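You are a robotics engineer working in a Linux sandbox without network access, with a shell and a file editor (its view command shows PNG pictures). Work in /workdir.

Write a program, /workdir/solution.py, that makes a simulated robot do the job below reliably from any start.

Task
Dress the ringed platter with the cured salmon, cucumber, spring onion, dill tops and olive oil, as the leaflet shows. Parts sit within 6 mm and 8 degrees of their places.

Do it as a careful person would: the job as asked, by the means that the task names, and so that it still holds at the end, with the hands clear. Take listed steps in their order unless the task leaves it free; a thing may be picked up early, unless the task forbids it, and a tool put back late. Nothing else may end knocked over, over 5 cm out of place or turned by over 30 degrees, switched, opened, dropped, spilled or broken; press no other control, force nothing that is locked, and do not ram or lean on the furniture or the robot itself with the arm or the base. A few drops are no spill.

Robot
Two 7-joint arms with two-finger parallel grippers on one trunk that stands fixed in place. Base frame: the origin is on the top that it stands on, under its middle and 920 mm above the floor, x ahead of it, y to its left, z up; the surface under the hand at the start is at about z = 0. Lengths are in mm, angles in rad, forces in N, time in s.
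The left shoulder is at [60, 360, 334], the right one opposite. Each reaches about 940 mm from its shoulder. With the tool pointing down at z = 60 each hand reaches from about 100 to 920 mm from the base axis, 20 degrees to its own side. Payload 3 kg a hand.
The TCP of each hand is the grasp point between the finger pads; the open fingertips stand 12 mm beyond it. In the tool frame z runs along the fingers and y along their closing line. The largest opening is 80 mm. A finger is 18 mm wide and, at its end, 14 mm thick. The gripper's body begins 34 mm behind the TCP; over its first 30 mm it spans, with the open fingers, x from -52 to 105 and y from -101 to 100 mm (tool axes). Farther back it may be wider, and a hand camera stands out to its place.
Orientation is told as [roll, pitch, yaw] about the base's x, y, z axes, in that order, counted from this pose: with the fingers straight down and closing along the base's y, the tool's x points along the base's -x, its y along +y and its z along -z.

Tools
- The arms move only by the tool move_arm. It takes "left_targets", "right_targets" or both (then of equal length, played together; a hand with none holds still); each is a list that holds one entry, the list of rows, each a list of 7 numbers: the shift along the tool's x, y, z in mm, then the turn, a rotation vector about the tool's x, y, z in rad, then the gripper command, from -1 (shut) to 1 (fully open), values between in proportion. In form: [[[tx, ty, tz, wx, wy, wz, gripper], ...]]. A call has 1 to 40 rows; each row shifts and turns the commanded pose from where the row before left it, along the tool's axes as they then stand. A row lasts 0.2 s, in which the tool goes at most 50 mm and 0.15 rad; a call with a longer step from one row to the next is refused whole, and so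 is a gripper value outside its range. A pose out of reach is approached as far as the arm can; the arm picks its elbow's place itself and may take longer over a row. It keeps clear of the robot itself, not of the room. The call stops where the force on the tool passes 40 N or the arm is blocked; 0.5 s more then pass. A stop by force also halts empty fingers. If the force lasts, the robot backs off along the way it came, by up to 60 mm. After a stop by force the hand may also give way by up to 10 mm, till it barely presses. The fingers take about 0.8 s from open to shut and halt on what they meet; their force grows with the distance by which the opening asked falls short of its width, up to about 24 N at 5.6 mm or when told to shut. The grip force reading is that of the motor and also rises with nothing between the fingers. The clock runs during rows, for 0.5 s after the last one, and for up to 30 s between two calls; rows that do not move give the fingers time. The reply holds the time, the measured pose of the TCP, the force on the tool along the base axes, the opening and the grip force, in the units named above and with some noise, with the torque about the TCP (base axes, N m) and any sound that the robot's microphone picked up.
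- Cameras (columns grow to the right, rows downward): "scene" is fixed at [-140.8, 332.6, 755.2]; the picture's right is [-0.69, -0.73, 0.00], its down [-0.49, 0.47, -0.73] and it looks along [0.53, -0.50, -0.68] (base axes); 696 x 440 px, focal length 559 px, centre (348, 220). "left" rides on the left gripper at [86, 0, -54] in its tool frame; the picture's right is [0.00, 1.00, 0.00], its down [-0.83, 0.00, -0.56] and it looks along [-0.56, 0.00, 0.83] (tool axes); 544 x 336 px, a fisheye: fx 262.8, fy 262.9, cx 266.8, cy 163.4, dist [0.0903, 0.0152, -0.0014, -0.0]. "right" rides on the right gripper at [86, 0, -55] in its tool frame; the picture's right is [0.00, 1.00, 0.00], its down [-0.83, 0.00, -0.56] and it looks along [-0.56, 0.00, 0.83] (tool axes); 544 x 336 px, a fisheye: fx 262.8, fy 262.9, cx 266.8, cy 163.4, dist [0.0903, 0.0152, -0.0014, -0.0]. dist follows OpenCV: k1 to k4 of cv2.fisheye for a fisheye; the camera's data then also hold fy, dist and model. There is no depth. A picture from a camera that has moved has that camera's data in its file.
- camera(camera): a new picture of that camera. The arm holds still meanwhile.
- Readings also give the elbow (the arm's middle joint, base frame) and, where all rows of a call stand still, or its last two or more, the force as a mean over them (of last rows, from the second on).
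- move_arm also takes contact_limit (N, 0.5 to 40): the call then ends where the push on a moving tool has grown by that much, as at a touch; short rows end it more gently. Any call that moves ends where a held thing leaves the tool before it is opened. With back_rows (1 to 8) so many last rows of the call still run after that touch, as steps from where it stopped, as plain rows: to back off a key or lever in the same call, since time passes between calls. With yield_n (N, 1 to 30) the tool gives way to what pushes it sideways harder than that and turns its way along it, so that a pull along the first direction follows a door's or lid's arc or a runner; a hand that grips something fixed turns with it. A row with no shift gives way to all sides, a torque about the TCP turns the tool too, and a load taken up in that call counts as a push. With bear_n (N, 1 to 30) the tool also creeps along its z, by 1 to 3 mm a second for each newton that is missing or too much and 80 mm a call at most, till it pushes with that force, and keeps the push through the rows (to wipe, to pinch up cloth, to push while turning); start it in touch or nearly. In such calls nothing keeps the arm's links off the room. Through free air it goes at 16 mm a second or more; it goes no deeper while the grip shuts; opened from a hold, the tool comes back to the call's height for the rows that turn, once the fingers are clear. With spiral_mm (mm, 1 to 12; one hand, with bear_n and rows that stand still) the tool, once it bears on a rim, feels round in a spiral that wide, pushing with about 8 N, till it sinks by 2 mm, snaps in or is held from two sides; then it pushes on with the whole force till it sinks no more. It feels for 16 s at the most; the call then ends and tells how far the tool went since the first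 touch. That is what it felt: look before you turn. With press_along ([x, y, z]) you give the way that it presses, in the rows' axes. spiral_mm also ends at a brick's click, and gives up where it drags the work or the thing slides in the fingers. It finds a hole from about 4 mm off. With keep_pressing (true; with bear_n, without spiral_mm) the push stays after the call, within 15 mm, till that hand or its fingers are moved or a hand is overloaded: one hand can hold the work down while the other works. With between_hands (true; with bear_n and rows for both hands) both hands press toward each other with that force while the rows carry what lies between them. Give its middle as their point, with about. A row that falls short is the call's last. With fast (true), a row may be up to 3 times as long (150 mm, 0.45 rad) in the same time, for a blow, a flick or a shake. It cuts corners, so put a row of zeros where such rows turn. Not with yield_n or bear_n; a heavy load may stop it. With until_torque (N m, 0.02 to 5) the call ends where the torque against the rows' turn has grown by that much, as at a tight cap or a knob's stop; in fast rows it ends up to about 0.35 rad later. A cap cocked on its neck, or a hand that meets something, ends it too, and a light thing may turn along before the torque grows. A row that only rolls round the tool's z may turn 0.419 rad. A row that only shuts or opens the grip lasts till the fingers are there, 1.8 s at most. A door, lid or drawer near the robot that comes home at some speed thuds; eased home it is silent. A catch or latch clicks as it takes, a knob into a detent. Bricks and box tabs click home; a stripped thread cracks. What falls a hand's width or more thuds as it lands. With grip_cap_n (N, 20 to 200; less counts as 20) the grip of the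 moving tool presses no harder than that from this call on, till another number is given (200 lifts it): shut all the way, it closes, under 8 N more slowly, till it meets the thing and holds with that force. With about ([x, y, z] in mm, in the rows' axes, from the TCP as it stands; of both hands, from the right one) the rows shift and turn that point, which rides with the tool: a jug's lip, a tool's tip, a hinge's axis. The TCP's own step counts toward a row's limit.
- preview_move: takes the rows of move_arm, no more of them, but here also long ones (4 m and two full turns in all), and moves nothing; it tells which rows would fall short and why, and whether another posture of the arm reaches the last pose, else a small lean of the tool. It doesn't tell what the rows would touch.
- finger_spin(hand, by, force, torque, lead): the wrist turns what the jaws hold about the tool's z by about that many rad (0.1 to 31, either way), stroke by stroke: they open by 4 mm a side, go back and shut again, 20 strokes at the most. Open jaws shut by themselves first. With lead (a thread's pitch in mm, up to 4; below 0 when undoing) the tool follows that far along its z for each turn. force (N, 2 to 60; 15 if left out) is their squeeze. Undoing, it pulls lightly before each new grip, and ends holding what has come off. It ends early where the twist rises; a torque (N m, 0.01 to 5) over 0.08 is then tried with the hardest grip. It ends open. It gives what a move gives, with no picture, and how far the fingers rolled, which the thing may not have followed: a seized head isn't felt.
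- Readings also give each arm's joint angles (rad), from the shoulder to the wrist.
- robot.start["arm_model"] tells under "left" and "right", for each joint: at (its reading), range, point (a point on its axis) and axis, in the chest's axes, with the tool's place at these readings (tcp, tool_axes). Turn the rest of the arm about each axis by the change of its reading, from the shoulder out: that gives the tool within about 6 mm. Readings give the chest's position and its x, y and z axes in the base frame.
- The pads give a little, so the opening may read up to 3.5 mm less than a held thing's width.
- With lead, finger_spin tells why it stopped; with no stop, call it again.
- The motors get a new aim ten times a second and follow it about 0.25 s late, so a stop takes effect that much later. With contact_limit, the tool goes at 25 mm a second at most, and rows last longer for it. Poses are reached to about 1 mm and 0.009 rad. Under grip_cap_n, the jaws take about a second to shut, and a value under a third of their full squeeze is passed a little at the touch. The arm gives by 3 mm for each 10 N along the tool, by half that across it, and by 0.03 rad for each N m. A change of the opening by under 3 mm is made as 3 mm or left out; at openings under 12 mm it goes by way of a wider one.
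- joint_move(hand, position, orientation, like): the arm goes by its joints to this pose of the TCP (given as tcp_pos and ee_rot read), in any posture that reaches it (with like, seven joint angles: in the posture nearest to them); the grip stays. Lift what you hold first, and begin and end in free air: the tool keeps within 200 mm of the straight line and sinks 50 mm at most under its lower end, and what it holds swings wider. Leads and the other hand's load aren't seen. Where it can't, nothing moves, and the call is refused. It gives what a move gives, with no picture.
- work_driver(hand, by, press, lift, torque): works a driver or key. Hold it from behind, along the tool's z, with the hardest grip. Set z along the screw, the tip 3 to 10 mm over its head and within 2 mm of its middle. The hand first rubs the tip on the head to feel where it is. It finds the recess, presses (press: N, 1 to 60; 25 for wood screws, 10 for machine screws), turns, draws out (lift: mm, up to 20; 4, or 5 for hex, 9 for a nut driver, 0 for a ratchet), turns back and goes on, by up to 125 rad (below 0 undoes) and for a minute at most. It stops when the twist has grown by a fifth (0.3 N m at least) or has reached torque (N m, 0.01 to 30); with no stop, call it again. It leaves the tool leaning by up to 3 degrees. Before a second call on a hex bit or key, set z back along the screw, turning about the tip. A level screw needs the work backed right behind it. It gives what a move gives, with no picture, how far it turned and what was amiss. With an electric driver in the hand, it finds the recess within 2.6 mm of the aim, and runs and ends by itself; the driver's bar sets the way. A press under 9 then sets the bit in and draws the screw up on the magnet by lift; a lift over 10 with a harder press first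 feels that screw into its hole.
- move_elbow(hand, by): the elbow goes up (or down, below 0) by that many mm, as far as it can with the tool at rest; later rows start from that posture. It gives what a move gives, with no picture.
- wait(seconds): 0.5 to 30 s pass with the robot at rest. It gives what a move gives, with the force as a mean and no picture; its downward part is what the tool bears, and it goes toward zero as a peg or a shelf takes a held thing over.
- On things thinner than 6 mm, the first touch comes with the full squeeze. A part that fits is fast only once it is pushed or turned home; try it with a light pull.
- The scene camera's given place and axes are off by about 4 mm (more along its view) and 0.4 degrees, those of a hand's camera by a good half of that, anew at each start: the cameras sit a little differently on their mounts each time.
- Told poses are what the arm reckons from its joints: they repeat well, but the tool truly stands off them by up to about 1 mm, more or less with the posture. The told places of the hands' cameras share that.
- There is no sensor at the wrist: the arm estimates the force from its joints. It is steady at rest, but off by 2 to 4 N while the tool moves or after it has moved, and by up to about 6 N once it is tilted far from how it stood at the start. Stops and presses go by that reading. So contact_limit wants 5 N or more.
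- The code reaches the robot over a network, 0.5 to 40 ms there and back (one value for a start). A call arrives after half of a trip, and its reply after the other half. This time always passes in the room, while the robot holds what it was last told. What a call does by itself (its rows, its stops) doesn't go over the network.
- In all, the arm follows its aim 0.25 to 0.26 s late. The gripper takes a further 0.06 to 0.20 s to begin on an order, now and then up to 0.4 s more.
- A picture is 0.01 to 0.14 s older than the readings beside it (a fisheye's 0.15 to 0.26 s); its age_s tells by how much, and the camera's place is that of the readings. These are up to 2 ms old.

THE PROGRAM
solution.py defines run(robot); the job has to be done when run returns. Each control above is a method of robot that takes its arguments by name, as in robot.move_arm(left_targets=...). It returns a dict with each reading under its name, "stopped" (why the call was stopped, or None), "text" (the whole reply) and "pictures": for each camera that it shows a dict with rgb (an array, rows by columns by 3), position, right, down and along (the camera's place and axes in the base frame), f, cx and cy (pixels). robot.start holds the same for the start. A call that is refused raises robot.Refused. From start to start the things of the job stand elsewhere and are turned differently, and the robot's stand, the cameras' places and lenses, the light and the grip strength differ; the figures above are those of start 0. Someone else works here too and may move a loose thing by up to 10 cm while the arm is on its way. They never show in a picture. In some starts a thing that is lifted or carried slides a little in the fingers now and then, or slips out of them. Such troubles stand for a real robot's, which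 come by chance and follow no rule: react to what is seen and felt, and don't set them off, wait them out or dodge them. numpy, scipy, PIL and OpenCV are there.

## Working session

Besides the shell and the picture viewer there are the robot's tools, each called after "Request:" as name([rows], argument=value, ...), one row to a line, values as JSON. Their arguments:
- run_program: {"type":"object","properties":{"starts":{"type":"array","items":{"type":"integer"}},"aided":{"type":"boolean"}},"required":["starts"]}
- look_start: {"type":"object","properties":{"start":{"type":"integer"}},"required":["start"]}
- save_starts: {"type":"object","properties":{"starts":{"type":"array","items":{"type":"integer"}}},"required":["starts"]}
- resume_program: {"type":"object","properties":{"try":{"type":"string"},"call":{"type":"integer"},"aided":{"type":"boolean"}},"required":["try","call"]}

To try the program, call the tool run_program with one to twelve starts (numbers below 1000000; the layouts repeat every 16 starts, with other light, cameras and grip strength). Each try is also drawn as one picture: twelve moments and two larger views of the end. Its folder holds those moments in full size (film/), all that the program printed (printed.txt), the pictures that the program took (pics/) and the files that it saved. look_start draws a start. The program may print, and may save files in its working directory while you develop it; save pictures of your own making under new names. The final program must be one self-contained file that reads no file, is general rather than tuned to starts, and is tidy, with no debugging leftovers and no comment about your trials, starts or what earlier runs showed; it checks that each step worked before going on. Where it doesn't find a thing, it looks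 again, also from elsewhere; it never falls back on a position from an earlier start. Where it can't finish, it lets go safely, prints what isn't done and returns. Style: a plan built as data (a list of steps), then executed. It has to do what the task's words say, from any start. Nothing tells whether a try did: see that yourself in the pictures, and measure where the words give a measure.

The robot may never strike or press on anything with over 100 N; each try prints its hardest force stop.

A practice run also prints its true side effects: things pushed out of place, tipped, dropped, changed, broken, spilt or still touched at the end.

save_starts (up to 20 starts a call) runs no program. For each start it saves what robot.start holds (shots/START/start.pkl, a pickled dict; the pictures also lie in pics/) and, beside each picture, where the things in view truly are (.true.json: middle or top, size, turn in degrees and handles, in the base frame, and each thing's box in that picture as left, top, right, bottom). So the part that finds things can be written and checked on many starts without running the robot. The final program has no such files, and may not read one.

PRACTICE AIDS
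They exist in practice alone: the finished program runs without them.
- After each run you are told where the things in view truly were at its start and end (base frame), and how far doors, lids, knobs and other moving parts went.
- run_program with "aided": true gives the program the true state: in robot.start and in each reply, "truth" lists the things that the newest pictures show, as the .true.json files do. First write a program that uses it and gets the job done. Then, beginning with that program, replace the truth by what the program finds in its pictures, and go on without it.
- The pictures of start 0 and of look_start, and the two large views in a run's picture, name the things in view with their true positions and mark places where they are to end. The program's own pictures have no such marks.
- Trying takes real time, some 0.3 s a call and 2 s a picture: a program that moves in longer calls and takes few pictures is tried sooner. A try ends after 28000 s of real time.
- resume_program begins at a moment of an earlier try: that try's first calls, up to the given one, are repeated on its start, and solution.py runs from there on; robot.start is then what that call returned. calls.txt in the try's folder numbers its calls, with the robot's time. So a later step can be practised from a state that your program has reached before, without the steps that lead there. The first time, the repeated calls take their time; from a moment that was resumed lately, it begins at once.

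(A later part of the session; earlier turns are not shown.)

Request:
run_program(starts=[256,257,258,259,260,261,262,263,264,265,266,267])

```text
start 256: the program ran to its end; ended at 1663 s after 1314 calls; force stops 0; side effects: none; picture: runs/069_start256/film.png
truly, at the start (base frame, mm): ringed platter middle [350.0, -220.0, 7.0], turned -90.0 degrees; cucumber cup middle [212.0, 59.0, 21.0], turned -90.0 degrees; salmon roll middle [254.0, -463.0, 23.0], turned -114.0 degrees; dill top middle [574.0, 72.0, 6.0], turned 127.0 degrees; cucumber ribbon curl middle [411.0, 10.0, 14.0], turned 14.0 degrees; spring onion brush middle [495.0, 38.0, 37.0], turned -90.0 degrees; cucumber cup middle [322.0, -66.0, 17.0], turned -176.0 degrees; salmon roll middle [186.0, -335.0, 14.0], turned 8.0 degrees; dill top middle [501.0, -139.0, 6.0], turned 79.0 degrees; cucumber ribbon curl middle [193.0, -112.0, 19.0], turned 158.0 degrees; spring onion brush middle [495.0, -26.0, 37.0], turned -90.0 degrees; cucumber cup middle [181.0, -247.0, 13.0], turned 95.0 degrees; salmon roll middle [469.0, -391.0, 15.0], turned 18.0 degrees; dill top middle [493.0, -328.0, 6.0], turned 35.0 degrees; cucumber ribbon curl middle [345.0, -1.0, 14.0], turned 5.0 degrees; spring onion brush middle [495.0, -90.0, 37.0], turned -90.0 degrees
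truly, at the end (base frame, mm): ringed platter middle [350.0, -220.0, 7.0], turned -90.0 degrees; cucumber cup middle [319.0, -160.0, 22.0], turned -100.0 degrees; salmon roll middle [316.0, -279.0, 33.0], turned -11.0 degrees; dill top middle [311.0, -278.0, 54.0], turned -160.0 degrees; cucumber ribbon curl middle [384.0, -279.0, 23.0], turned -13.0 degrees; spring onion brush middle [385.0, -279.0, 41.0], turned -117.0 degrees; cucumber cup middle [318.0, -279.0, 22.0], turned 62.0 degrees; salmon roll middle [318.0, -162.0, 33.0], turned -173.0 degrees; dill top middle [415.0, -221.0, 54.0], turned -151.0 degrees; cucumber ribbon curl middle [283.0, -223.0, 23.0], turned -108.0 degrees; spring onion brush middle [282.0, -224.0, 41.0], turned 86.0 degrees; cucumber cup middle [421.0, -220.0, 22.0], turned -79.0 degrees; salmon roll middle [421.0, -221.0, 33.0], turned 56.0 degrees; dill top middle [314.0, -164.0, 54.0], turned -140.0 degrees; cucumber ribbon curl middle [385.0, -160.0, 23.0], turned -19.0 degrees; spring onion brush middle [385.0, -161.0, 41.0], turned -95.0 degrees
the cucumber curl on ring 2: the right arm stopped (right hand): the held thing left the tool; the commanded pose is now the measured one
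265 views 1779 s

start 257: the program ran to its end; ended at 1323 s after 1024 calls; force stops 0; side effects: none; picture: runs/069_start257/film.png
truly, at the start (base frame, mm): ringed platter middle [350.0, -120.0, 7.0], turned -90.0 degrees; cucumber cup middle [175.0, -95.0, 13.0], turned -100.0 degrees; salmon roll middle [248.0, -438.0, 15.0], turned 76.0 degrees; dill top middle [548.0, 189.0, 6.0], turned 168.0 degrees; cucumber ribbon curl middle [273.0, 159.0, 22.0], turned -90.0 degrees; spring onion brush middle [495.0, 138.0, 37.0], turned -90.0 degrees; cucumber cup middle [190.0, 149.0, 21.0], turned -101.0 degrees; salmon roll middle [203.0, -200.0, 15.0], turned -179.0 degrees; dill top middle [393.0, 139.0, 6.0], turned 6.0 degrees; cucumber ribbon curl middle [337.0, 94.0, 14.0], turned -174.0 degrees; spring onion brush middle [495.0, 74.0, 37.0], turned -90.0 degrees; cucumber cup middle [420.0, 41.0, 13.0], turned -56.0 degrees; salmon roll middle [242.0, -323.0, 23.0], turned -83.0 degrees; dill top middle [512.0, -203.0, 6.0], turned -102.0 degrees; cucumber ribbon curl middle [378.0, -281.0, 22.0], turned 80.0 degrees; spring onion brush middle [495.0, 10.0, 37.0], turned -90.0 degrees
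truly, at the end (base frame, mm): ringed platter middle [350.0, -120.0, 7.0], turned -90.0 degrees; cucumber cup middle [319.0, -61.0, 22.0], turned 45.0 degrees; salmon roll middle [317.0, -178.0, 33.0], turned -121.0 degrees; dill top middle [313.0, -175.0, 54.0], turned 160.0 degrees; cucumber ribbon curl middle [384.0, -178.0, 23.0], turned -156.0 degrees; spring onion brush middle [385.0, -177.0, 41.0], turned -109.0 degrees; cucumber cup middle [318.0, -179.0, 22.0], turned -131.0 degrees; salmon roll middle [419.0, -120.0, 33.0], turned -156.0 degrees; dill top middle [314.0, -62.0, 54.0], turned -140.0 degrees; cucumber ribbon curl middle [384.0, -61.0, 23.0], turned -133.0 degrees; spring onion brush middle [282.0, -120.0, 41.0], turned -110.0 degrees; cucumber cup middle [420.0, -120.0, 22.0], turned -71.0 degrees; salmon roll middle [319.0, -62.0, 33.0], turned -24.0 degrees; dill top middle [414.0, -117.0, 54.0], turned 180.0 degrees; cucumber ribbon curl middle [280.0, -120.0, 23.0], turned 70.0 degrees; spring onion brush middle [383.0, -61.0, 41.0], turned -79.0 degrees
209 views 1440 s

start 258: the program ran to its end; ended at 1562 s after 1162 calls; force stops 0; side effects: none; picture: runs/069_start258/film.png
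truly, at the start (base frame, mm): ringed platter middle [350.0, -70.0, 7.0], turned -90.0 degrees; cucumber cup middle [212.0, 209.0, 21.0], turned -90.0 degrees; salmon roll middle [175.0, -121.0, 15.0], turned 57.0 degrees; dill top middle [621.0, 189.0, 6.0], turned -107.0 degrees; cucumber ribbon curl middle [189.0, -43.0, 14.0], turned 118.0 degrees; spring onion brush middle [477.0, 207.0, 37.0], turned -88.0 degrees; cucumber cup middle [380.0, 193.0, 13.0], turned -138.0 degrees; salmon roll middle [413.0, -228.0, 14.0], turned -81.0 degrees; dill top middle [504.0, -18.0, 6.0], turned 155.0 degrees; cucumber ribbon curl middle [273.0, 145.0, 22.0], turned -20.0 degrees; spring onion brush middle [479.0, 143.0, 37.0], turned -88.0 degrees; cucumber cup middle [212.0, 81.0, 21.0], turned -40.0 degrees; salmon roll middle [495.0, -94.0, 15.0], turned 44.0 degrees; dill top middle [504.0, -151.0, 6.0], turned -12.0 degrees; cucumber ribbon curl middle [273.0, 81.0, 22.0], turned 50.0 degrees; spring onion brush middle [481.0, 79.0, 37.0], turned -88.0 degrees
truly, at the end (base frame, mm): ringed platter middle [350.0, -70.0, 7.0], turned -90.0 degrees; cucumber cup middle [318.0, -129.0, 22.0], turned 37.0 degrees; salmon roll middle [318.0, -13.0, 33.0], turned 94.0 degrees; dill top middle [313.0, -131.0, 54.0], turned -151.0 degrees; cucumber ribbon curl middle [283.0, -69.0, 23.0], turned 89.0 degrees; spring onion brush middle [384.0, -129.0, 41.0], turned -94.0 degrees; cucumber cup middle [319.0, -12.0, 22.0], turned -173.0 degrees; salmon roll middle [318.0, -131.0, 33.0], turned -178.0 degrees; dill top middle [415.0, -67.0, 54.0], turned -178.0 degrees; cucumber ribbon curl middle [384.0, -129.0, 23.0], turned -52.0 degrees; spring onion brush middle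 [283.0, -69.0, 41.0], turned -109.0 degrees; cucumber cup middle [421.0, -70.0, 22.0], turned -76.0 degrees; salmon roll middle [420.0, -70.0, 33.0], turned 45.0 degrees; dill top middle [313.0, -14.0, 54.0], turned -140.0 degrees; cucumber ribbon curl middle [384.0, -12.0, 23.0], turned 7.0 degrees; spring onion brush middle [384.0, -13.0, 41.0], turned -78.0 degrees
223 views 1708 s

start 259: the program ran to its end; ended at 1310 s after 1020 calls; force stops 0; side effects: none; picture: runs/069_start259/film.png
truly, at the start (base frame, mm): ringed platter middle [346.0, -125.0, 7.0], turned -90.0 degrees; cucumber cup middle [424.0, 61.0, 13.0], turned 153.0 degrees; salmon roll middle [481.0, -317.0, 15.0], turned -171.0 degrees; dill top middle [588.0, 167.0, 6.0], turned -166.0 degrees; cucumber ribbon curl middle [432.0, 153.0, 14.0], turned -95.0 degrees; spring onion brush middle [495.0, 138.0, 37.0], turned -90.0 degrees; cucumber cup middle [212.0, 95.0, 21.0], turned -65.0 degrees; salmon roll middle [235.0, -407.0, 23.0], turned 20.0 degrees; dill top middle [359.0, 98.0, 6.0], turned -152.0 degrees; cucumber ribbon curl middle [313.0, 158.0, 19.0], turned -178.0 degrees; spring onion brush middle [495.0, 74.0, 37.0], turned -90.0 degrees; cucumber cup middle [212.0, 31.0, 21.0], turned -40.0 degrees; salmon roll middle [316.0, -367.0, 23.0], turned -130.0 degrees; dill top middle [356.0, 30.0, 6.0], turned -147.0 degrees; cucumber ribbon curl middle [175.0, -90.0, 14.0], turned -85.0 degrees; spring onion brush middle [495.0, 10.0, 37.0], turned -90.0 degrees
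truly, at the end (base frame, mm): ringed platter middle [346.0, -125.0, 7.0], turned -90.0 degrees; cucumber cup middle [417.0, -126.0, 22.0], turned 174.0 degrees; salmon roll middle [417.0, -127.0, 33.0], turned -147.0 degrees; dill top middle [310.0, -187.0, 54.0], turned -159.0 degrees; cucumber ribbon curl middle [381.0, -184.0, 23.0], turned -106.0 degrees; spring onion brush middle [380.0, -184.0, 41.0], turned -103.0 degrees; cucumber cup middle [315.0, -184.0, 22.0], turned 45.0 degrees; salmon roll middle [314.0, -186.0, 33.0], turned -135.0 degrees; dill top middle [310.0, -69.0, 54.0], turned -139.0 degrees; cucumber ribbon curl middle [280.0, -126.0, 23.0], turned 85.0 degrees; spring onion brush middle [281.0, -126.0, 41.0], turned -101.0 degrees; cucumber cup middle [314.0, -66.0, 22.0], turned -25.0 degrees; salmon roll middle [315.0, -68.0, 33.0], turned -65.0 degrees; dill top middle [413.0, -130.0, 54.0], turned -121.0 degrees; cucumber ribbon curl middle [381.0, -66.0, 23.0], turned -41.0 degrees; spring onion brush middle [380.0, -66.0, 41.0], turned -85.0 degrees
209 views 1465 s

start 260: the program ran to its end; ended at 2492 s after 1847 calls; force stops 0; side effects: none; picture: runs/069_start260/film.png
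truly, at the start (base frame, mm): ringed platter middle [350.0, -120.0, 7.0], turned -90.0 degrees; cucumber cup middle [212.0, 159.0, 21.0], turned -90.0 degrees; salmon roll middle [172.0, -257.0, 15.0], turned -176.0 degrees; dill top middle [630.0, 136.0, 6.0], turned -85.0 degrees; cucumber ribbon curl middle [379.0, 67.0, 14.0], turned -179.0 degrees; spring onion brush middle [495.0, 138.0, 37.0], turned -90.0 degrees; cucumber cup middle [212.0, 95.0, 21.0], turned -65.0 degrees; salmon roll middle [184.0, -403.0, 15.0], turned 93.0 degrees; dill top middle [518.0, -60.0, 6.0], turned 107.0 degrees; cucumber ribbon curl middle [189.0, -140.0, 14.0], turned -68.0 degrees; spring onion brush middle [495.0, 74.0, 37.0], turned -90.0 degrees; cucumber cup middle [183.0, 3.0, 21.0], turned -160.0 degrees; salmon roll middle [271.0, -439.0, 15.0], turned 116.0 degrees; dill top middle [442.0, 192.0, 6.0], turned -34.0 degrees; cucumber ribbon curl middle [311.0, 50.0, 20.0], turned -58.0 degrees; spring onion brush middle [495.0, 10.0, 37.0], turned -90.0 degrees
truly, at the end (base frame, mm): ringed platter middle [350.0, -120.0, 7.0], turned -90.0 degrees; cucumber cup middle [317.0, -61.0, 22.0], turned -96.0 degrees; salmon roll middle [421.0, -120.0, 33.0], turned -27.0 degrees; dill top middle [630.0, 136.0, 6.0], turned -85.0 degrees; cucumber ribbon curl middle [383.0, -63.0, 23.0], turned -159.0 degrees; spring onion brush middle [385.0, -179.0, 41.0], turned -93.0 degrees; cucumber cup middle [421.0, -119.0, 22.0], turned -93.0 degrees; salmon roll middle [315.0, -60.0, 33.0], turned -175.0 degrees; dill top middle [416.0, -122.0, 54.0], turned -139.0 degrees; cucumber ribbon curl middle [282.0, -120.0, 23.0], turned 166.0 degrees; spring onion brush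 middle [282.0, -119.0, 41.0], turned -105.0 degrees; cucumber cup middle [257.0, -29.0, 21.0], turned 81.0 degrees; salmon roll middle [271.0, -439.0, 15.0], turned 116.0 degrees; dill top middle [311.0, -62.0, 54.0], turned -139.0 degrees; cucumber ribbon curl middle [385.0, -179.0, 23.0], turned 129.0 degrees; spring onion brush middle [383.0, -63.0, 41.0], turned -96.0 degrees
the cucumber cup on ring 1: the right arm stopped (right hand): the held thing left the tool; the commanded pose is now the measured one
the cucumber cup on ring 1: it has slipped out of the fingers
the cucumber cup on ring 5: no cucumber cup is to be seen
456 views 2432 s

start 261: the program ran to its end; ended at 1557 s after 1195 calls; force stops 0; side effects: none; picture: runs/069_start261/film.png
truly, at the start (base frame, mm): ringed platter middle [350.0, -120.0, 7.0], turned -90.0 degrees; cucumber cup middle [363.0, 144.0, 13.0], turned 175.0 degrees; salmon roll middle [179.0, -99.0, 15.0], turned 8.0 degrees; dill top middle [428.0, 150.0, 6.0], turned -105.0 degrees; cucumber ribbon curl middle [409.0, 71.0, 14.0], turned 41.0 degrees; spring onion brush middle [495.0, 138.0, 37.0], turned -90.0 degrees; cucumber cup middle [191.0, 129.0, 21.0], turned 127.0 degrees; salmon roll middle [176.0, -186.0, 15.0], turned -40.0 degrees; dill top middle [591.0, 118.0, 6.0], turned 120.0 degrees; cucumber ribbon curl middle [273.0, 95.0, 22.0], turned -20.0 degrees; spring onion brush middle [495.0, 74.0, 37.0], turned -90.0 degrees; cucumber cup middle [212.0, 31.0, 21.0], turned -40.0 degrees; salmon roll middle [514.0, -208.0, 15.0], turned 169.0 degrees; dill top middle [443.0, -309.0, 6.0], turned -94.0 degrees; cucumber ribbon curl middle [273.0, 31.0, 22.0], turned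 50.0 degrees; spring onion brush middle [495.0, 10.0, 37.0], turned -90.0 degrees
truly, at the end (base frame, mm): ringed platter middle [350.0, -120.0, 7.0], turned -90.0 degrees; cucumber cup middle [319.0, -62.0, 22.0], turned -173.0 degrees; salmon roll middle [420.0, -121.0, 33.0], turned 66.0 degrees; dill top middle [314.0, -64.0, 54.0], turned -140.0 degrees; cucumber ribbon curl middle [384.0, -62.0, 23.0], turned 78.0 degrees; spring onion brush middle [385.0, -181.0, 41.0], turned -110.0 degrees; cucumber cup middle [319.0, -178.0, 22.0], turned 92.0 degrees; salmon roll middle [319.0, -63.0, 33.0], turned -17.0 degrees; dill top middle [315.0, -175.0, 54.0], turned 150.0 degrees; cucumber ribbon curl middle [385.0, -180.0, 23.0], turned -70.0 degrees; spring onion brush middle [283.0, -120.0, 41.0], turned -99.0 degrees; cucumber cup middle [421.0, -120.0, 22.0], turned -115.0 degrees; salmon roll middle [318.0, -179.0, 33.0], turned -169.0 degrees; dill top middle [415.0, -118.0, 54.0], turned 180.0 degrees; cucumber ribbon curl middle [283.0, -120.0, 23.0], turned 12.0 degrees; spring onion brush middle [384.0, -62.0, 41.0], turned -83.0 degrees
the salmon roll on ring 1: the fingers found nothing to hold
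the dill top on ring 3: it did not sit well in the fingers
229 views 1657 s

start 262: the program ran to its end; ended at 2240 s after 1725 calls; force stops 0; side effects: none; picture: runs/069_start262/film.png
truly, at the start (base frame, mm): ringed platter middle [350.0, -320.0, 7.0], turned -90.0 degrees; cucumber cup middle [193.0, -296.0, 13.0], turned -80.0 degrees; salmon roll middle [304.0, -565.0, 23.0], turned 128.0 degrees; dill top middle [425.0, -144.0, 6.0], turned -48.0 degrees; cucumber ribbon curl middle [357.0, -138.0, 14.0], turned -79.0 degrees; spring onion brush middle [509.0, -48.0, 37.0], turned -89.0 degrees; cucumber cup middle [173.0, -83.0, 19.0], turned 103.0 degrees; salmon roll middle [186.0, -406.0, 15.0], turned -117.0 degrees; dill top middle [433.0, -51.0, 6.0], turned 95.0 degrees; cucumber ribbon curl middle [342.0, -58.0, 14.0], turned 106.0 degrees; spring onion brush middle [510.0, -112.0, 37.0], turned -89.0 degrees; cucumber cup middle [174.0, -162.0, 20.0], turned -74.0 degrees; salmon roll middle [495.0, -596.0, 15.0], turned -75.0 degrees; dill top middle [527.0, -269.0, 6.0], turned 154.0 degrees; cucumber ribbon curl middle [273.0, -169.0, 22.0], turned 50.0 degrees; spring onion brush middle [511.0, -176.0, 37.0], turned -89.0 degrees
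truly, at the end (base frame, mm): ringed platter middle [350.0, -320.0, 7.0], turned -90.0 degrees; cucumber cup middle [313.0, -380.0, 22.0], turned -113.0 degrees; salmon roll middle [317.0, -261.0, 33.0], turned 42.0 degrees; dill top middle [414.0, -317.0, 53.0], turned -171.0 degrees; cucumber ribbon curl middle [384.0, -260.0, 23.0], turned -144.0 degrees; spring onion brush middle [384.0, -379.0, 41.0], turned -97.0 degrees; cucumber cup middle [318.0, -260.0, 22.0], turned -72.0 degrees; salmon roll middle [419.0, -320.0, 33.0], turned -47.0 degrees; dill top middle [316.0, -263.0, 54.0], turned -140.0 degrees; cucumber ribbon curl middle [383.0, -379.0, 23.0], turned 92.0 degrees; spring onion brush middle [282.0, -320.0, 41.0], turned 90.0 degrees; cucumber cup middle [419.0, -319.0, 22.0], turned -64.0 degrees; salmon roll middle [312.0, -379.0, 33.0], turned 140.0 degrees; dill top middle [315.0, -381.0, 54.0], turned -24.0 degrees; cucumber ribbon curl middle [282.0, -320.0, 23.0], turned 11.0 degrees; spring onion brush middle [385.0, -260.0, 41.0], turned -88.0 degrees
the cucumber cup on ring 1: the right arm refused a move: it found no way there; nothing moved
the cucumber cup on ring 5: the right arm refused a move: it found no way there; nothing moved
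the cucumber curl on ring 2: it has slipped out of the fingers
304 views 2242 s

start 263: the program ran to its end; ended at 1582 s after 1199 calls; force stops 0; side effects: none; picture: runs/069_start263/film.png
truly, at the start (base frame, mm): ringed platter middle [350.0, -120.0, 7.0], turned -90.0 degrees; cucumber cup middle [212.0, 159.0, 21.0], turned -90.0 degrees; salmon roll middle [425.0, -298.0, 14.0], turned 92.0 degrees; dill top middle [506.0, 168.0, 41.0], turned -94.0 degrees; cucumber ribbon curl middle [341.0, 154.0, 14.0], turned -17.0 degrees; spring onion brush middle [506.0, 140.0, 37.0], turned -93.0 degrees; cucumber cup middle [212.0, 95.0, 21.0], turned -65.0 degrees; salmon roll middle [498.0, -376.0, 15.0], turned 55.0 degrees; dill top middle [434.0, 158.0, 6.0], turned 5.0 degrees; cucumber ribbon curl middle [418.0, 63.0, 14.0], turned -52.0 degrees; spring onion brush middle [503.0, 76.0, 37.0], turned -93.0 degrees; cucumber cup middle [187.0, -82.0, 13.0], turned -96.0 degrees; salmon roll middle [502.0, -220.0, 15.0], turned -72.0 degrees; dill top middle [598.0, 103.0, 6.0], turned -131.0 degrees; cucumber ribbon curl middle [175.0, -183.0, 14.0], turned 128.0 degrees; spring onion brush middle [499.0, 12.0, 37.0], turned -93.0 degrees
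truly, at the end (base frame, mm): ringed platter middle [350.0, -120.0, 7.0], turned -90.0 degrees; cucumber cup middle [319.0, -179.0, 22.0], turned -125.0 degrees; salmon roll middle [318.0, -62.0, 33.0], turned -132.0 degrees; dill top middle [313.0, -63.0, 54.0], turned -142.0 degrees; cucumber ribbon curl middle [384.0, -179.0, 23.0], turned -28.0 degrees; spring onion brush middle [383.0, -179.0, 41.0], turned 1.0 degrees; cucumber cup middle [318.0, -61.0, 22.0], turned -84.0 degrees; salmon roll middle [318.0, -179.0, 33.0], turned 92.0 degrees; dill top middle [416.0, -117.0, 54.0], turned -180.0 degrees; cucumber ribbon curl middle [384.0, -61.0, 23.0], turned -9.0 degrees; spring onion brush middle [284.0, -121.0, 41.0], turned -89.0 degrees; cucumber cup middle [420.0, -121.0, 22.0], turned -146.0 degrees; salmon roll middle [420.0, -120.0, 33.0], turned -67.0 degrees; dill top middle [313.0, -178.0, 54.0], turned -160.0 degrees; cucumber ribbon curl middle [284.0, -121.0, 23.0], turned -37.0 degrees; spring onion brush middle [384.0, -62.0, 41.0], turned -73.0 degrees
the dill top on ring 5: the left hand cannot set its part down as it holds it
228 views 1666 s

start 264: the program ran to its end; ended at 1535 s after 1153 calls; force stops 0; side effects: none; picture: runs/069_start264/film.png
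truly, at the start (base frame, mm): ringed platter middle [350.0, -170.0, 7.0], turned -90.0 degrees; cucumber cup middle [203.0, 76.0, 21.0], turned 11.0 degrees; salmon roll middle [191.0, -461.0, 19.0], turned -120.0 degrees; dill top middle [512.0, -97.0, 6.0], turned 22.0 degrees; cucumber ribbon curl middle [620.0, 89.0, 14.0], turned 120.0 degrees; spring onion brush middle [498.0, 112.0, 37.0], turned -88.0 degrees; cucumber cup middle [425.0, -1.0, 13.0], turned 41.0 degrees; salmon roll middle [510.0, -307.0, 15.0], turned 73.0 degrees; dill top middle [391.0, 90.0, 6.0], turned 115.0 degrees; cucumber ribbon curl middle [304.0, 36.0, 22.0], turned -94.0 degrees; spring onion brush middle [500.0, 48.0, 37.0], turned -88.0 degrees; cucumber cup middle [175.0, -147.0, 13.0], turned -26.0 degrees; salmon roll middle [454.0, -426.0, 15.0], turned 60.0 degrees; dill top middle [501.0, -185.0, 6.0], turned -20.0 degrees; cucumber ribbon curl middle [188.0, -270.0, 14.0], turned -155.0 degrees; spring onion brush middle [503.0, -16.0, 37.0], turned -88.0 degrees
truly, at the end (base frame, mm): ringed platter middle [350.0, -170.0, 7.0], turned -90.0 degrees; cucumber cup middle [319.0, -111.0, 22.0], turned -16.0 degrees; salmon roll middle [316.0, -229.0, 33.0], turned -157.0 degrees; dill top middle [313.0, -113.0, 54.0], turned -151.0 degrees; cucumber ribbon curl middle [384.0, -229.0, 23.0], turned 49.0 degrees; spring onion brush middle [385.0, -229.0, 41.0], turned -117.0 degrees; cucumber cup middle [421.0, -168.0, 22.0], turned 30.0 degrees; salmon roll middle [421.0, -170.0, 33.0], turned 96.0 degrees; dill top middle [311.0, -227.0, 54.0], turned -171.0 degrees; cucumber ribbon curl middle [384.0, -111.0, 23.0], turned -104.0 degrees; spring onion brush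 middle [282.0, -172.0, 41.0], turned 81.0 degrees; cucumber cup middle [318.0, -229.0, 22.0], turned -49.0 degrees; salmon roll middle [318.0, -113.0, 33.0], turned 102.0 degrees; dill top middle [416.0, -170.0, 54.0], turned -150.0 degrees; cucumber ribbon curl middle [282.0, -171.0, 23.0], turned -36.0 degrees; spring onion brush middle [384.0, -111.0, 41.0], turned -79.0 degrees
the cucumber cup on ring 3: the fingers found nothing to hold
221 views 1679 s

start 265: the program ran to its end; ended at 1826 s after 1433 calls; force stops 0; side effects: none; picture: runs/069_start265/film.png
truly, at the start (base frame, mm): ringed platter middle [350.0, -220.0, 7.0], turned -90.0 degrees; cucumber cup middle [212.0, 59.0, 21.0], turned -90.0 degrees; salmon roll middle [510.0, -367.0, 15.0], turned -37.0 degrees; dill top middle [598.0, 102.0, 6.0], turned 103.0 degrees; cucumber ribbon curl middle [389.0, -32.0, 14.0], turned 86.0 degrees; spring onion brush middle [495.0, 38.0, 37.0], turned -90.0 degrees; cucumber cup middle [176.0, -227.0, 13.0], turned -109.0 degrees; salmon roll middle [191.0, -299.0, 15.0], turned -73.0 degrees; dill top middle [466.0, 70.0, 22.0], turned 31.0 degrees; cucumber ribbon curl middle [313.0, -14.0, 19.0], turned 60.0 degrees; spring onion brush middle [495.0, -26.0, 37.0], turned -90.0 degrees; cucumber cup middle [212.0, -69.0, 21.0], turned -40.0 degrees; salmon roll middle [277.0, -538.0, 14.0], turned -179.0 degrees; dill top middle [596.0, 14.0, 6.0], turned -180.0 degrees; cucumber ribbon curl middle [516.0, -184.0, 14.0], turned 109.0 degrees; spring onion brush middle [495.0, -90.0, 37.0], turned -90.0 degrees
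truly, at the end (base frame, mm): ringed platter middle [350.0, -220.0, 7.0], turned -90.0 degrees; cucumber cup middle [315.0, -159.0, 22.0], turned -169.0 degrees; salmon roll middle [421.0, -220.0, 33.0], turned -1.0 degrees; dill top middle [309.0, -280.0, 54.0], turned -160.0 degrees; cucumber ribbon curl middle [385.0, -278.0, 23.0], turned 82.0 degrees; spring onion brush middle [385.0, -277.0, 41.0], turned -121.0 degrees; cucumber cup middle [421.0, -219.0, 22.0], turned 33.0 degrees; salmon roll middle [314.0, -280.0, 33.0], turned -71.0 degrees; dill top middle [309.0, -155.0, 53.0], turned 168.0 degrees; cucumber ribbon curl middle [283.0, -218.0, 23.0], turned 60.0 degrees; spring onion brush middle [283.0, -218.0, 41.0], turned 39.0 degrees; cucumber cup middle [315.0, -279.0, 22.0], turned 98.0 degrees; salmon roll middle [313.0, -159.0, 33.0], turned 45.0 degrees; dill top middle [417.0, -221.0, 54.0], turned -147.0 degrees; cucumber ribbon curl middle [385.0, -161.0, 23.0], turned -158.0 degrees; spring onion brush middle [386.0, -161.0, 41.0], turned -85.0 degrees
the cucumber curl on ring 2: the fingers found nothing to hold
the cucumber curl on ring 2: the right arm stopped (right hand): the held thing left the tool; the commanded pose is now the measured one
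the salmon roll on ring 3: the fingers met something on their way to the salmon roll
275 views 1943 s

start 266: the program ran to its end; ended at 1552 s after 1191 calls; force stops 0; side effects: none; picture: runs/069_start266/film.png
truly, at the start (base frame, mm): ringed platter middle [350.0, -120.0, 7.0], turned -90.0 degrees; cucumber cup middle [269.0, 145.0, 21.0], turned 144.0 degrees; salmon roll middle [500.0, -215.0, 15.0], turned -93.0 degrees; dill top middle [624.0, 143.0, 6.0], turned -67.0 degrees; cucumber ribbon curl middle [348.0, 132.0, 14.0], turned 114.0 degrees; spring onion brush middle [506.0, 143.0, 37.0], turned -88.0 degrees; cucumber cup middle [168.0, 8.0, 18.0], turned 116.0 degrees; salmon roll middle [354.0, -317.0, 23.0], turned 174.0 degrees; dill top middle [418.0, 125.0, 6.0], turned 13.0 degrees; cucumber ribbon curl middle [516.0, -99.0, 14.0], turned 142.0 degrees; spring onion brush middle [509.0, 79.0, 37.0], turned -88.0 degrees; cucumber cup middle [186.0, -146.0, 13.0], turned -37.0 degrees; salmon roll middle [490.0, -288.0, 15.0], turned -11.0 degrees; dill top middle [403.0, 64.0, 6.0], turned -83.0 degrees; cucumber ribbon curl middle [271.0, 55.0, 22.0], turned 34.0 degrees; spring onion brush middle [511.0, 15.0, 37.0], turned -88.0 degrees
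truly, at the end (base frame, mm): ringed platter middle [350.0, -120.0, 7.0], turned -90.0 degrees; cucumber cup middle [319.0, -179.0, 22.0], turned 112.0 degrees; salmon roll middle [417.0, -120.0, 33.0], turned -62.0 degrees; dill top middle [314.0, -175.0, 54.0], turned 160.0 degrees; cucumber ribbon curl middle [385.0, -180.0, 23.0], turned 112.0 degrees; spring onion brush middle [385.0, -180.0, 41.0], turned -126.0 degrees; cucumber cup middle [318.0, -61.0, 22.0], turned 117.0 degrees; salmon roll middle [317.0, -62.0, 33.0], turned -179.0 degrees; dill top middle [312.0, -63.0, 53.0], turned -141.0 degrees; cucumber ribbon curl middle [383.0, -61.0, 23.0], turned 177.0 degrees; spring onion brush middle [283.0, -120.0, 41.0], turned -74.0 degrees; cucumber cup middle [419.0, -120.0, 22.0], turned 91.0 degrees; salmon roll middle [317.0, -178.0, 33.0], turned -170.0 degrees; dill top middle [412.0, -117.0, 54.0], turned 179.0 degrees; cucumber ribbon curl middle [283.0, -120.0, 23.0], turned -41.0 degrees; spring onion brush middle [384.0, -61.0, 41.0], turned -84.0 degrees
223 views 1668 s

start 267: the program ran to its end; ended at 1567 s after 1213 calls; force stops 0; side effects: none; picture: runs/069_start267/film.png
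truly, at the start (base frame, mm): ringed platter middle [350.0, -220.0, 7.0], turned -90.0 degrees; cucumber cup middle [196.0, 31.0, 21.0], turned -169.0 degrees; salmon roll middle [350.0, -542.0, 14.0], turned 3.0 degrees; dill top middle [573.0, 15.0, 6.0], turned 115.0 degrees; cucumber ribbon curl middle [353.0, 33.0, 14.0], turned -81.0 degrees; spring onion brush middle [495.0, 38.0, 37.0], turned -90.0 degrees; cucumber cup middle [276.0, 9.0, 21.0], turned 79.0 degrees; salmon roll middle [171.0, -457.0, 15.0], turned 14.0 degrees; dill top middle [440.0, -62.0, 6.0], turned 118.0 degrees; cucumber ribbon curl middle [200.0, -157.0, 14.0], turned 91.0 degrees; spring onion brush middle [495.0, -26.0, 37.0], turned -90.0 degrees; cucumber cup middle [362.0, -41.0, 13.0], turned 128.0 degrees; salmon roll middle [462.0, -452.0, 15.0], turned -171.0 degrees; dill top middle [423.0, 42.0, 6.0], turned 20.0 degrees; cucumber ribbon curl middle [273.0, -69.0, 22.0], turned 50.0 degrees; spring onion brush middle [495.0, -90.0, 37.0], turned -90.0 degrees
truly, at the end (base frame, mm): ringed platter middle [350.0, -220.0, 7.0], turned -90.0 degrees; cucumber cup middle [318.0, -161.0, 22.0], turned 93.0 degrees; salmon roll middle [318.0, -278.0, 33.0], turned 36.0 degrees; dill top middle [314.0, -276.0, 54.0], turned -175.0 degrees; cucumber ribbon curl middle [384.0, -278.0, 23.0], turned -144.0 degrees; spring onion brush middle [384.0, -278.0, 41.0], turned -113.0 degrees; cucumber cup middle [320.0, -279.0, 22.0], turned -150.0 degrees; salmon roll middle [318.0, -162.0, 33.0], turned 107.0 degrees; dill top middle [414.0, -227.0, 54.0], turned -131.0 degrees; cucumber ribbon curl middle [283.0, -220.0, 23.0], turned 125.0 degrees; spring onion brush middle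 [284.0, -220.0, 41.0], turned 104.0 degrees; cucumber cup middle [419.0, -223.0, 22.0], turned 89.0 degrees; salmon roll middle [419.0, -225.0, 33.0], turned -126.0 degrees; dill top middle [313.0, -164.0, 54.0], turned -141.0 degrees; cucumber ribbon curl middle [384.0, -162.0, 23.0], turned 57.0 degrees; spring onion brush middle [385.0, -162.0, 41.0], turned -98.0 degrees
the cucumber cup on ring 3: the cucumber cup is not where it was
230 views 1699 s
```

```bash
cd /workdir; ls; ls dev | head -200 | tr '\n' ' '; wc -l dev/src/*.py; ls runs | tail -15
```

```text
dev
pics
runs
shots
solution.py
start0
tr.py
v
base.py c.sh cam.py d.sh data.py e.py ed.py fake.py heads.pkl ins.py k.sh kin0.py kin1.py lib.py lost.py mk.sh mont.py old_trace.py pd.py reg.pkl reg2.pkl reg3.pkl rl.py s.py s41.py s42.py s43.py s44.py s5.py s6.py s7.py s8.py show.py sim.py sq.pkl src src_067 t1.py t10.py t101.py t102.py t103.py t104.py t105.py t106.py t107.py t108.py t109.py t11.py t110.py t111.py t112.py t113.py t114.py t115.py t116.py t117.py t12.py t13.py t14.py t15.py t16.py t17.py t18.py t19.py t2.py t20.py t21.py t22.py t23.py t24.py t25.py t26.py t27.py t28.py t29.py t3.py t30.py t31.py t32.py t33.py t34.py t35.py t36.py t37.py t38.py t39.py t4.py t40.py t41.py t42.py t43.py t44.py t45.py t46.py t47.py t48.py t5.py t50.py t51.py t52.py t53.py t54.py t55.py t56.py t57.py t58.py t59.py t6.py t60.py t61.py t62.py t63.py t64.py t65.py t66.py t67.py t68.py t69.py t7.py t70.py t71.py t72.py t73.py t74.py t75.py t76.py t77.py t78.py t79.py t8.py t80.py t80b.py t81.py t82.py t83.py t84.py t85.py t86.py t87.py t88.py t89.py t9.py t90.py t91.py t92.py t93.py t94.py t95.py t96.py t97.py topmap.py tops.pkl ver.py x.sh x_back.py x_cal.py x_cal2.py x_collect.py x_dev.py x_dill.py x_exp.py x_push.py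     24 dev/src/00_head.py
   109 dev/src/10_geom.py
   150 dev/src/20_chain.py
   213 dev/src/30_scene.py
   143 dev/src/40_view.py
   168 dev/src/50_counter.py
   153 dev/src/52_fit.py
   321 dev/src/54_detect.py
   374 dev/src/60_arm.py
   286 dev/src/70_grasp.py
   201 dev/src/80_lookout.py
   440 dev/src/85_cook.py
  2582 total
068_start249
068_start251
068_start255
069_start256
069_start257
069_start258
069_start259
069_start260
069_start261
069_start262
069_start263
069_start264
069_start265
069_start266
069_start267
```

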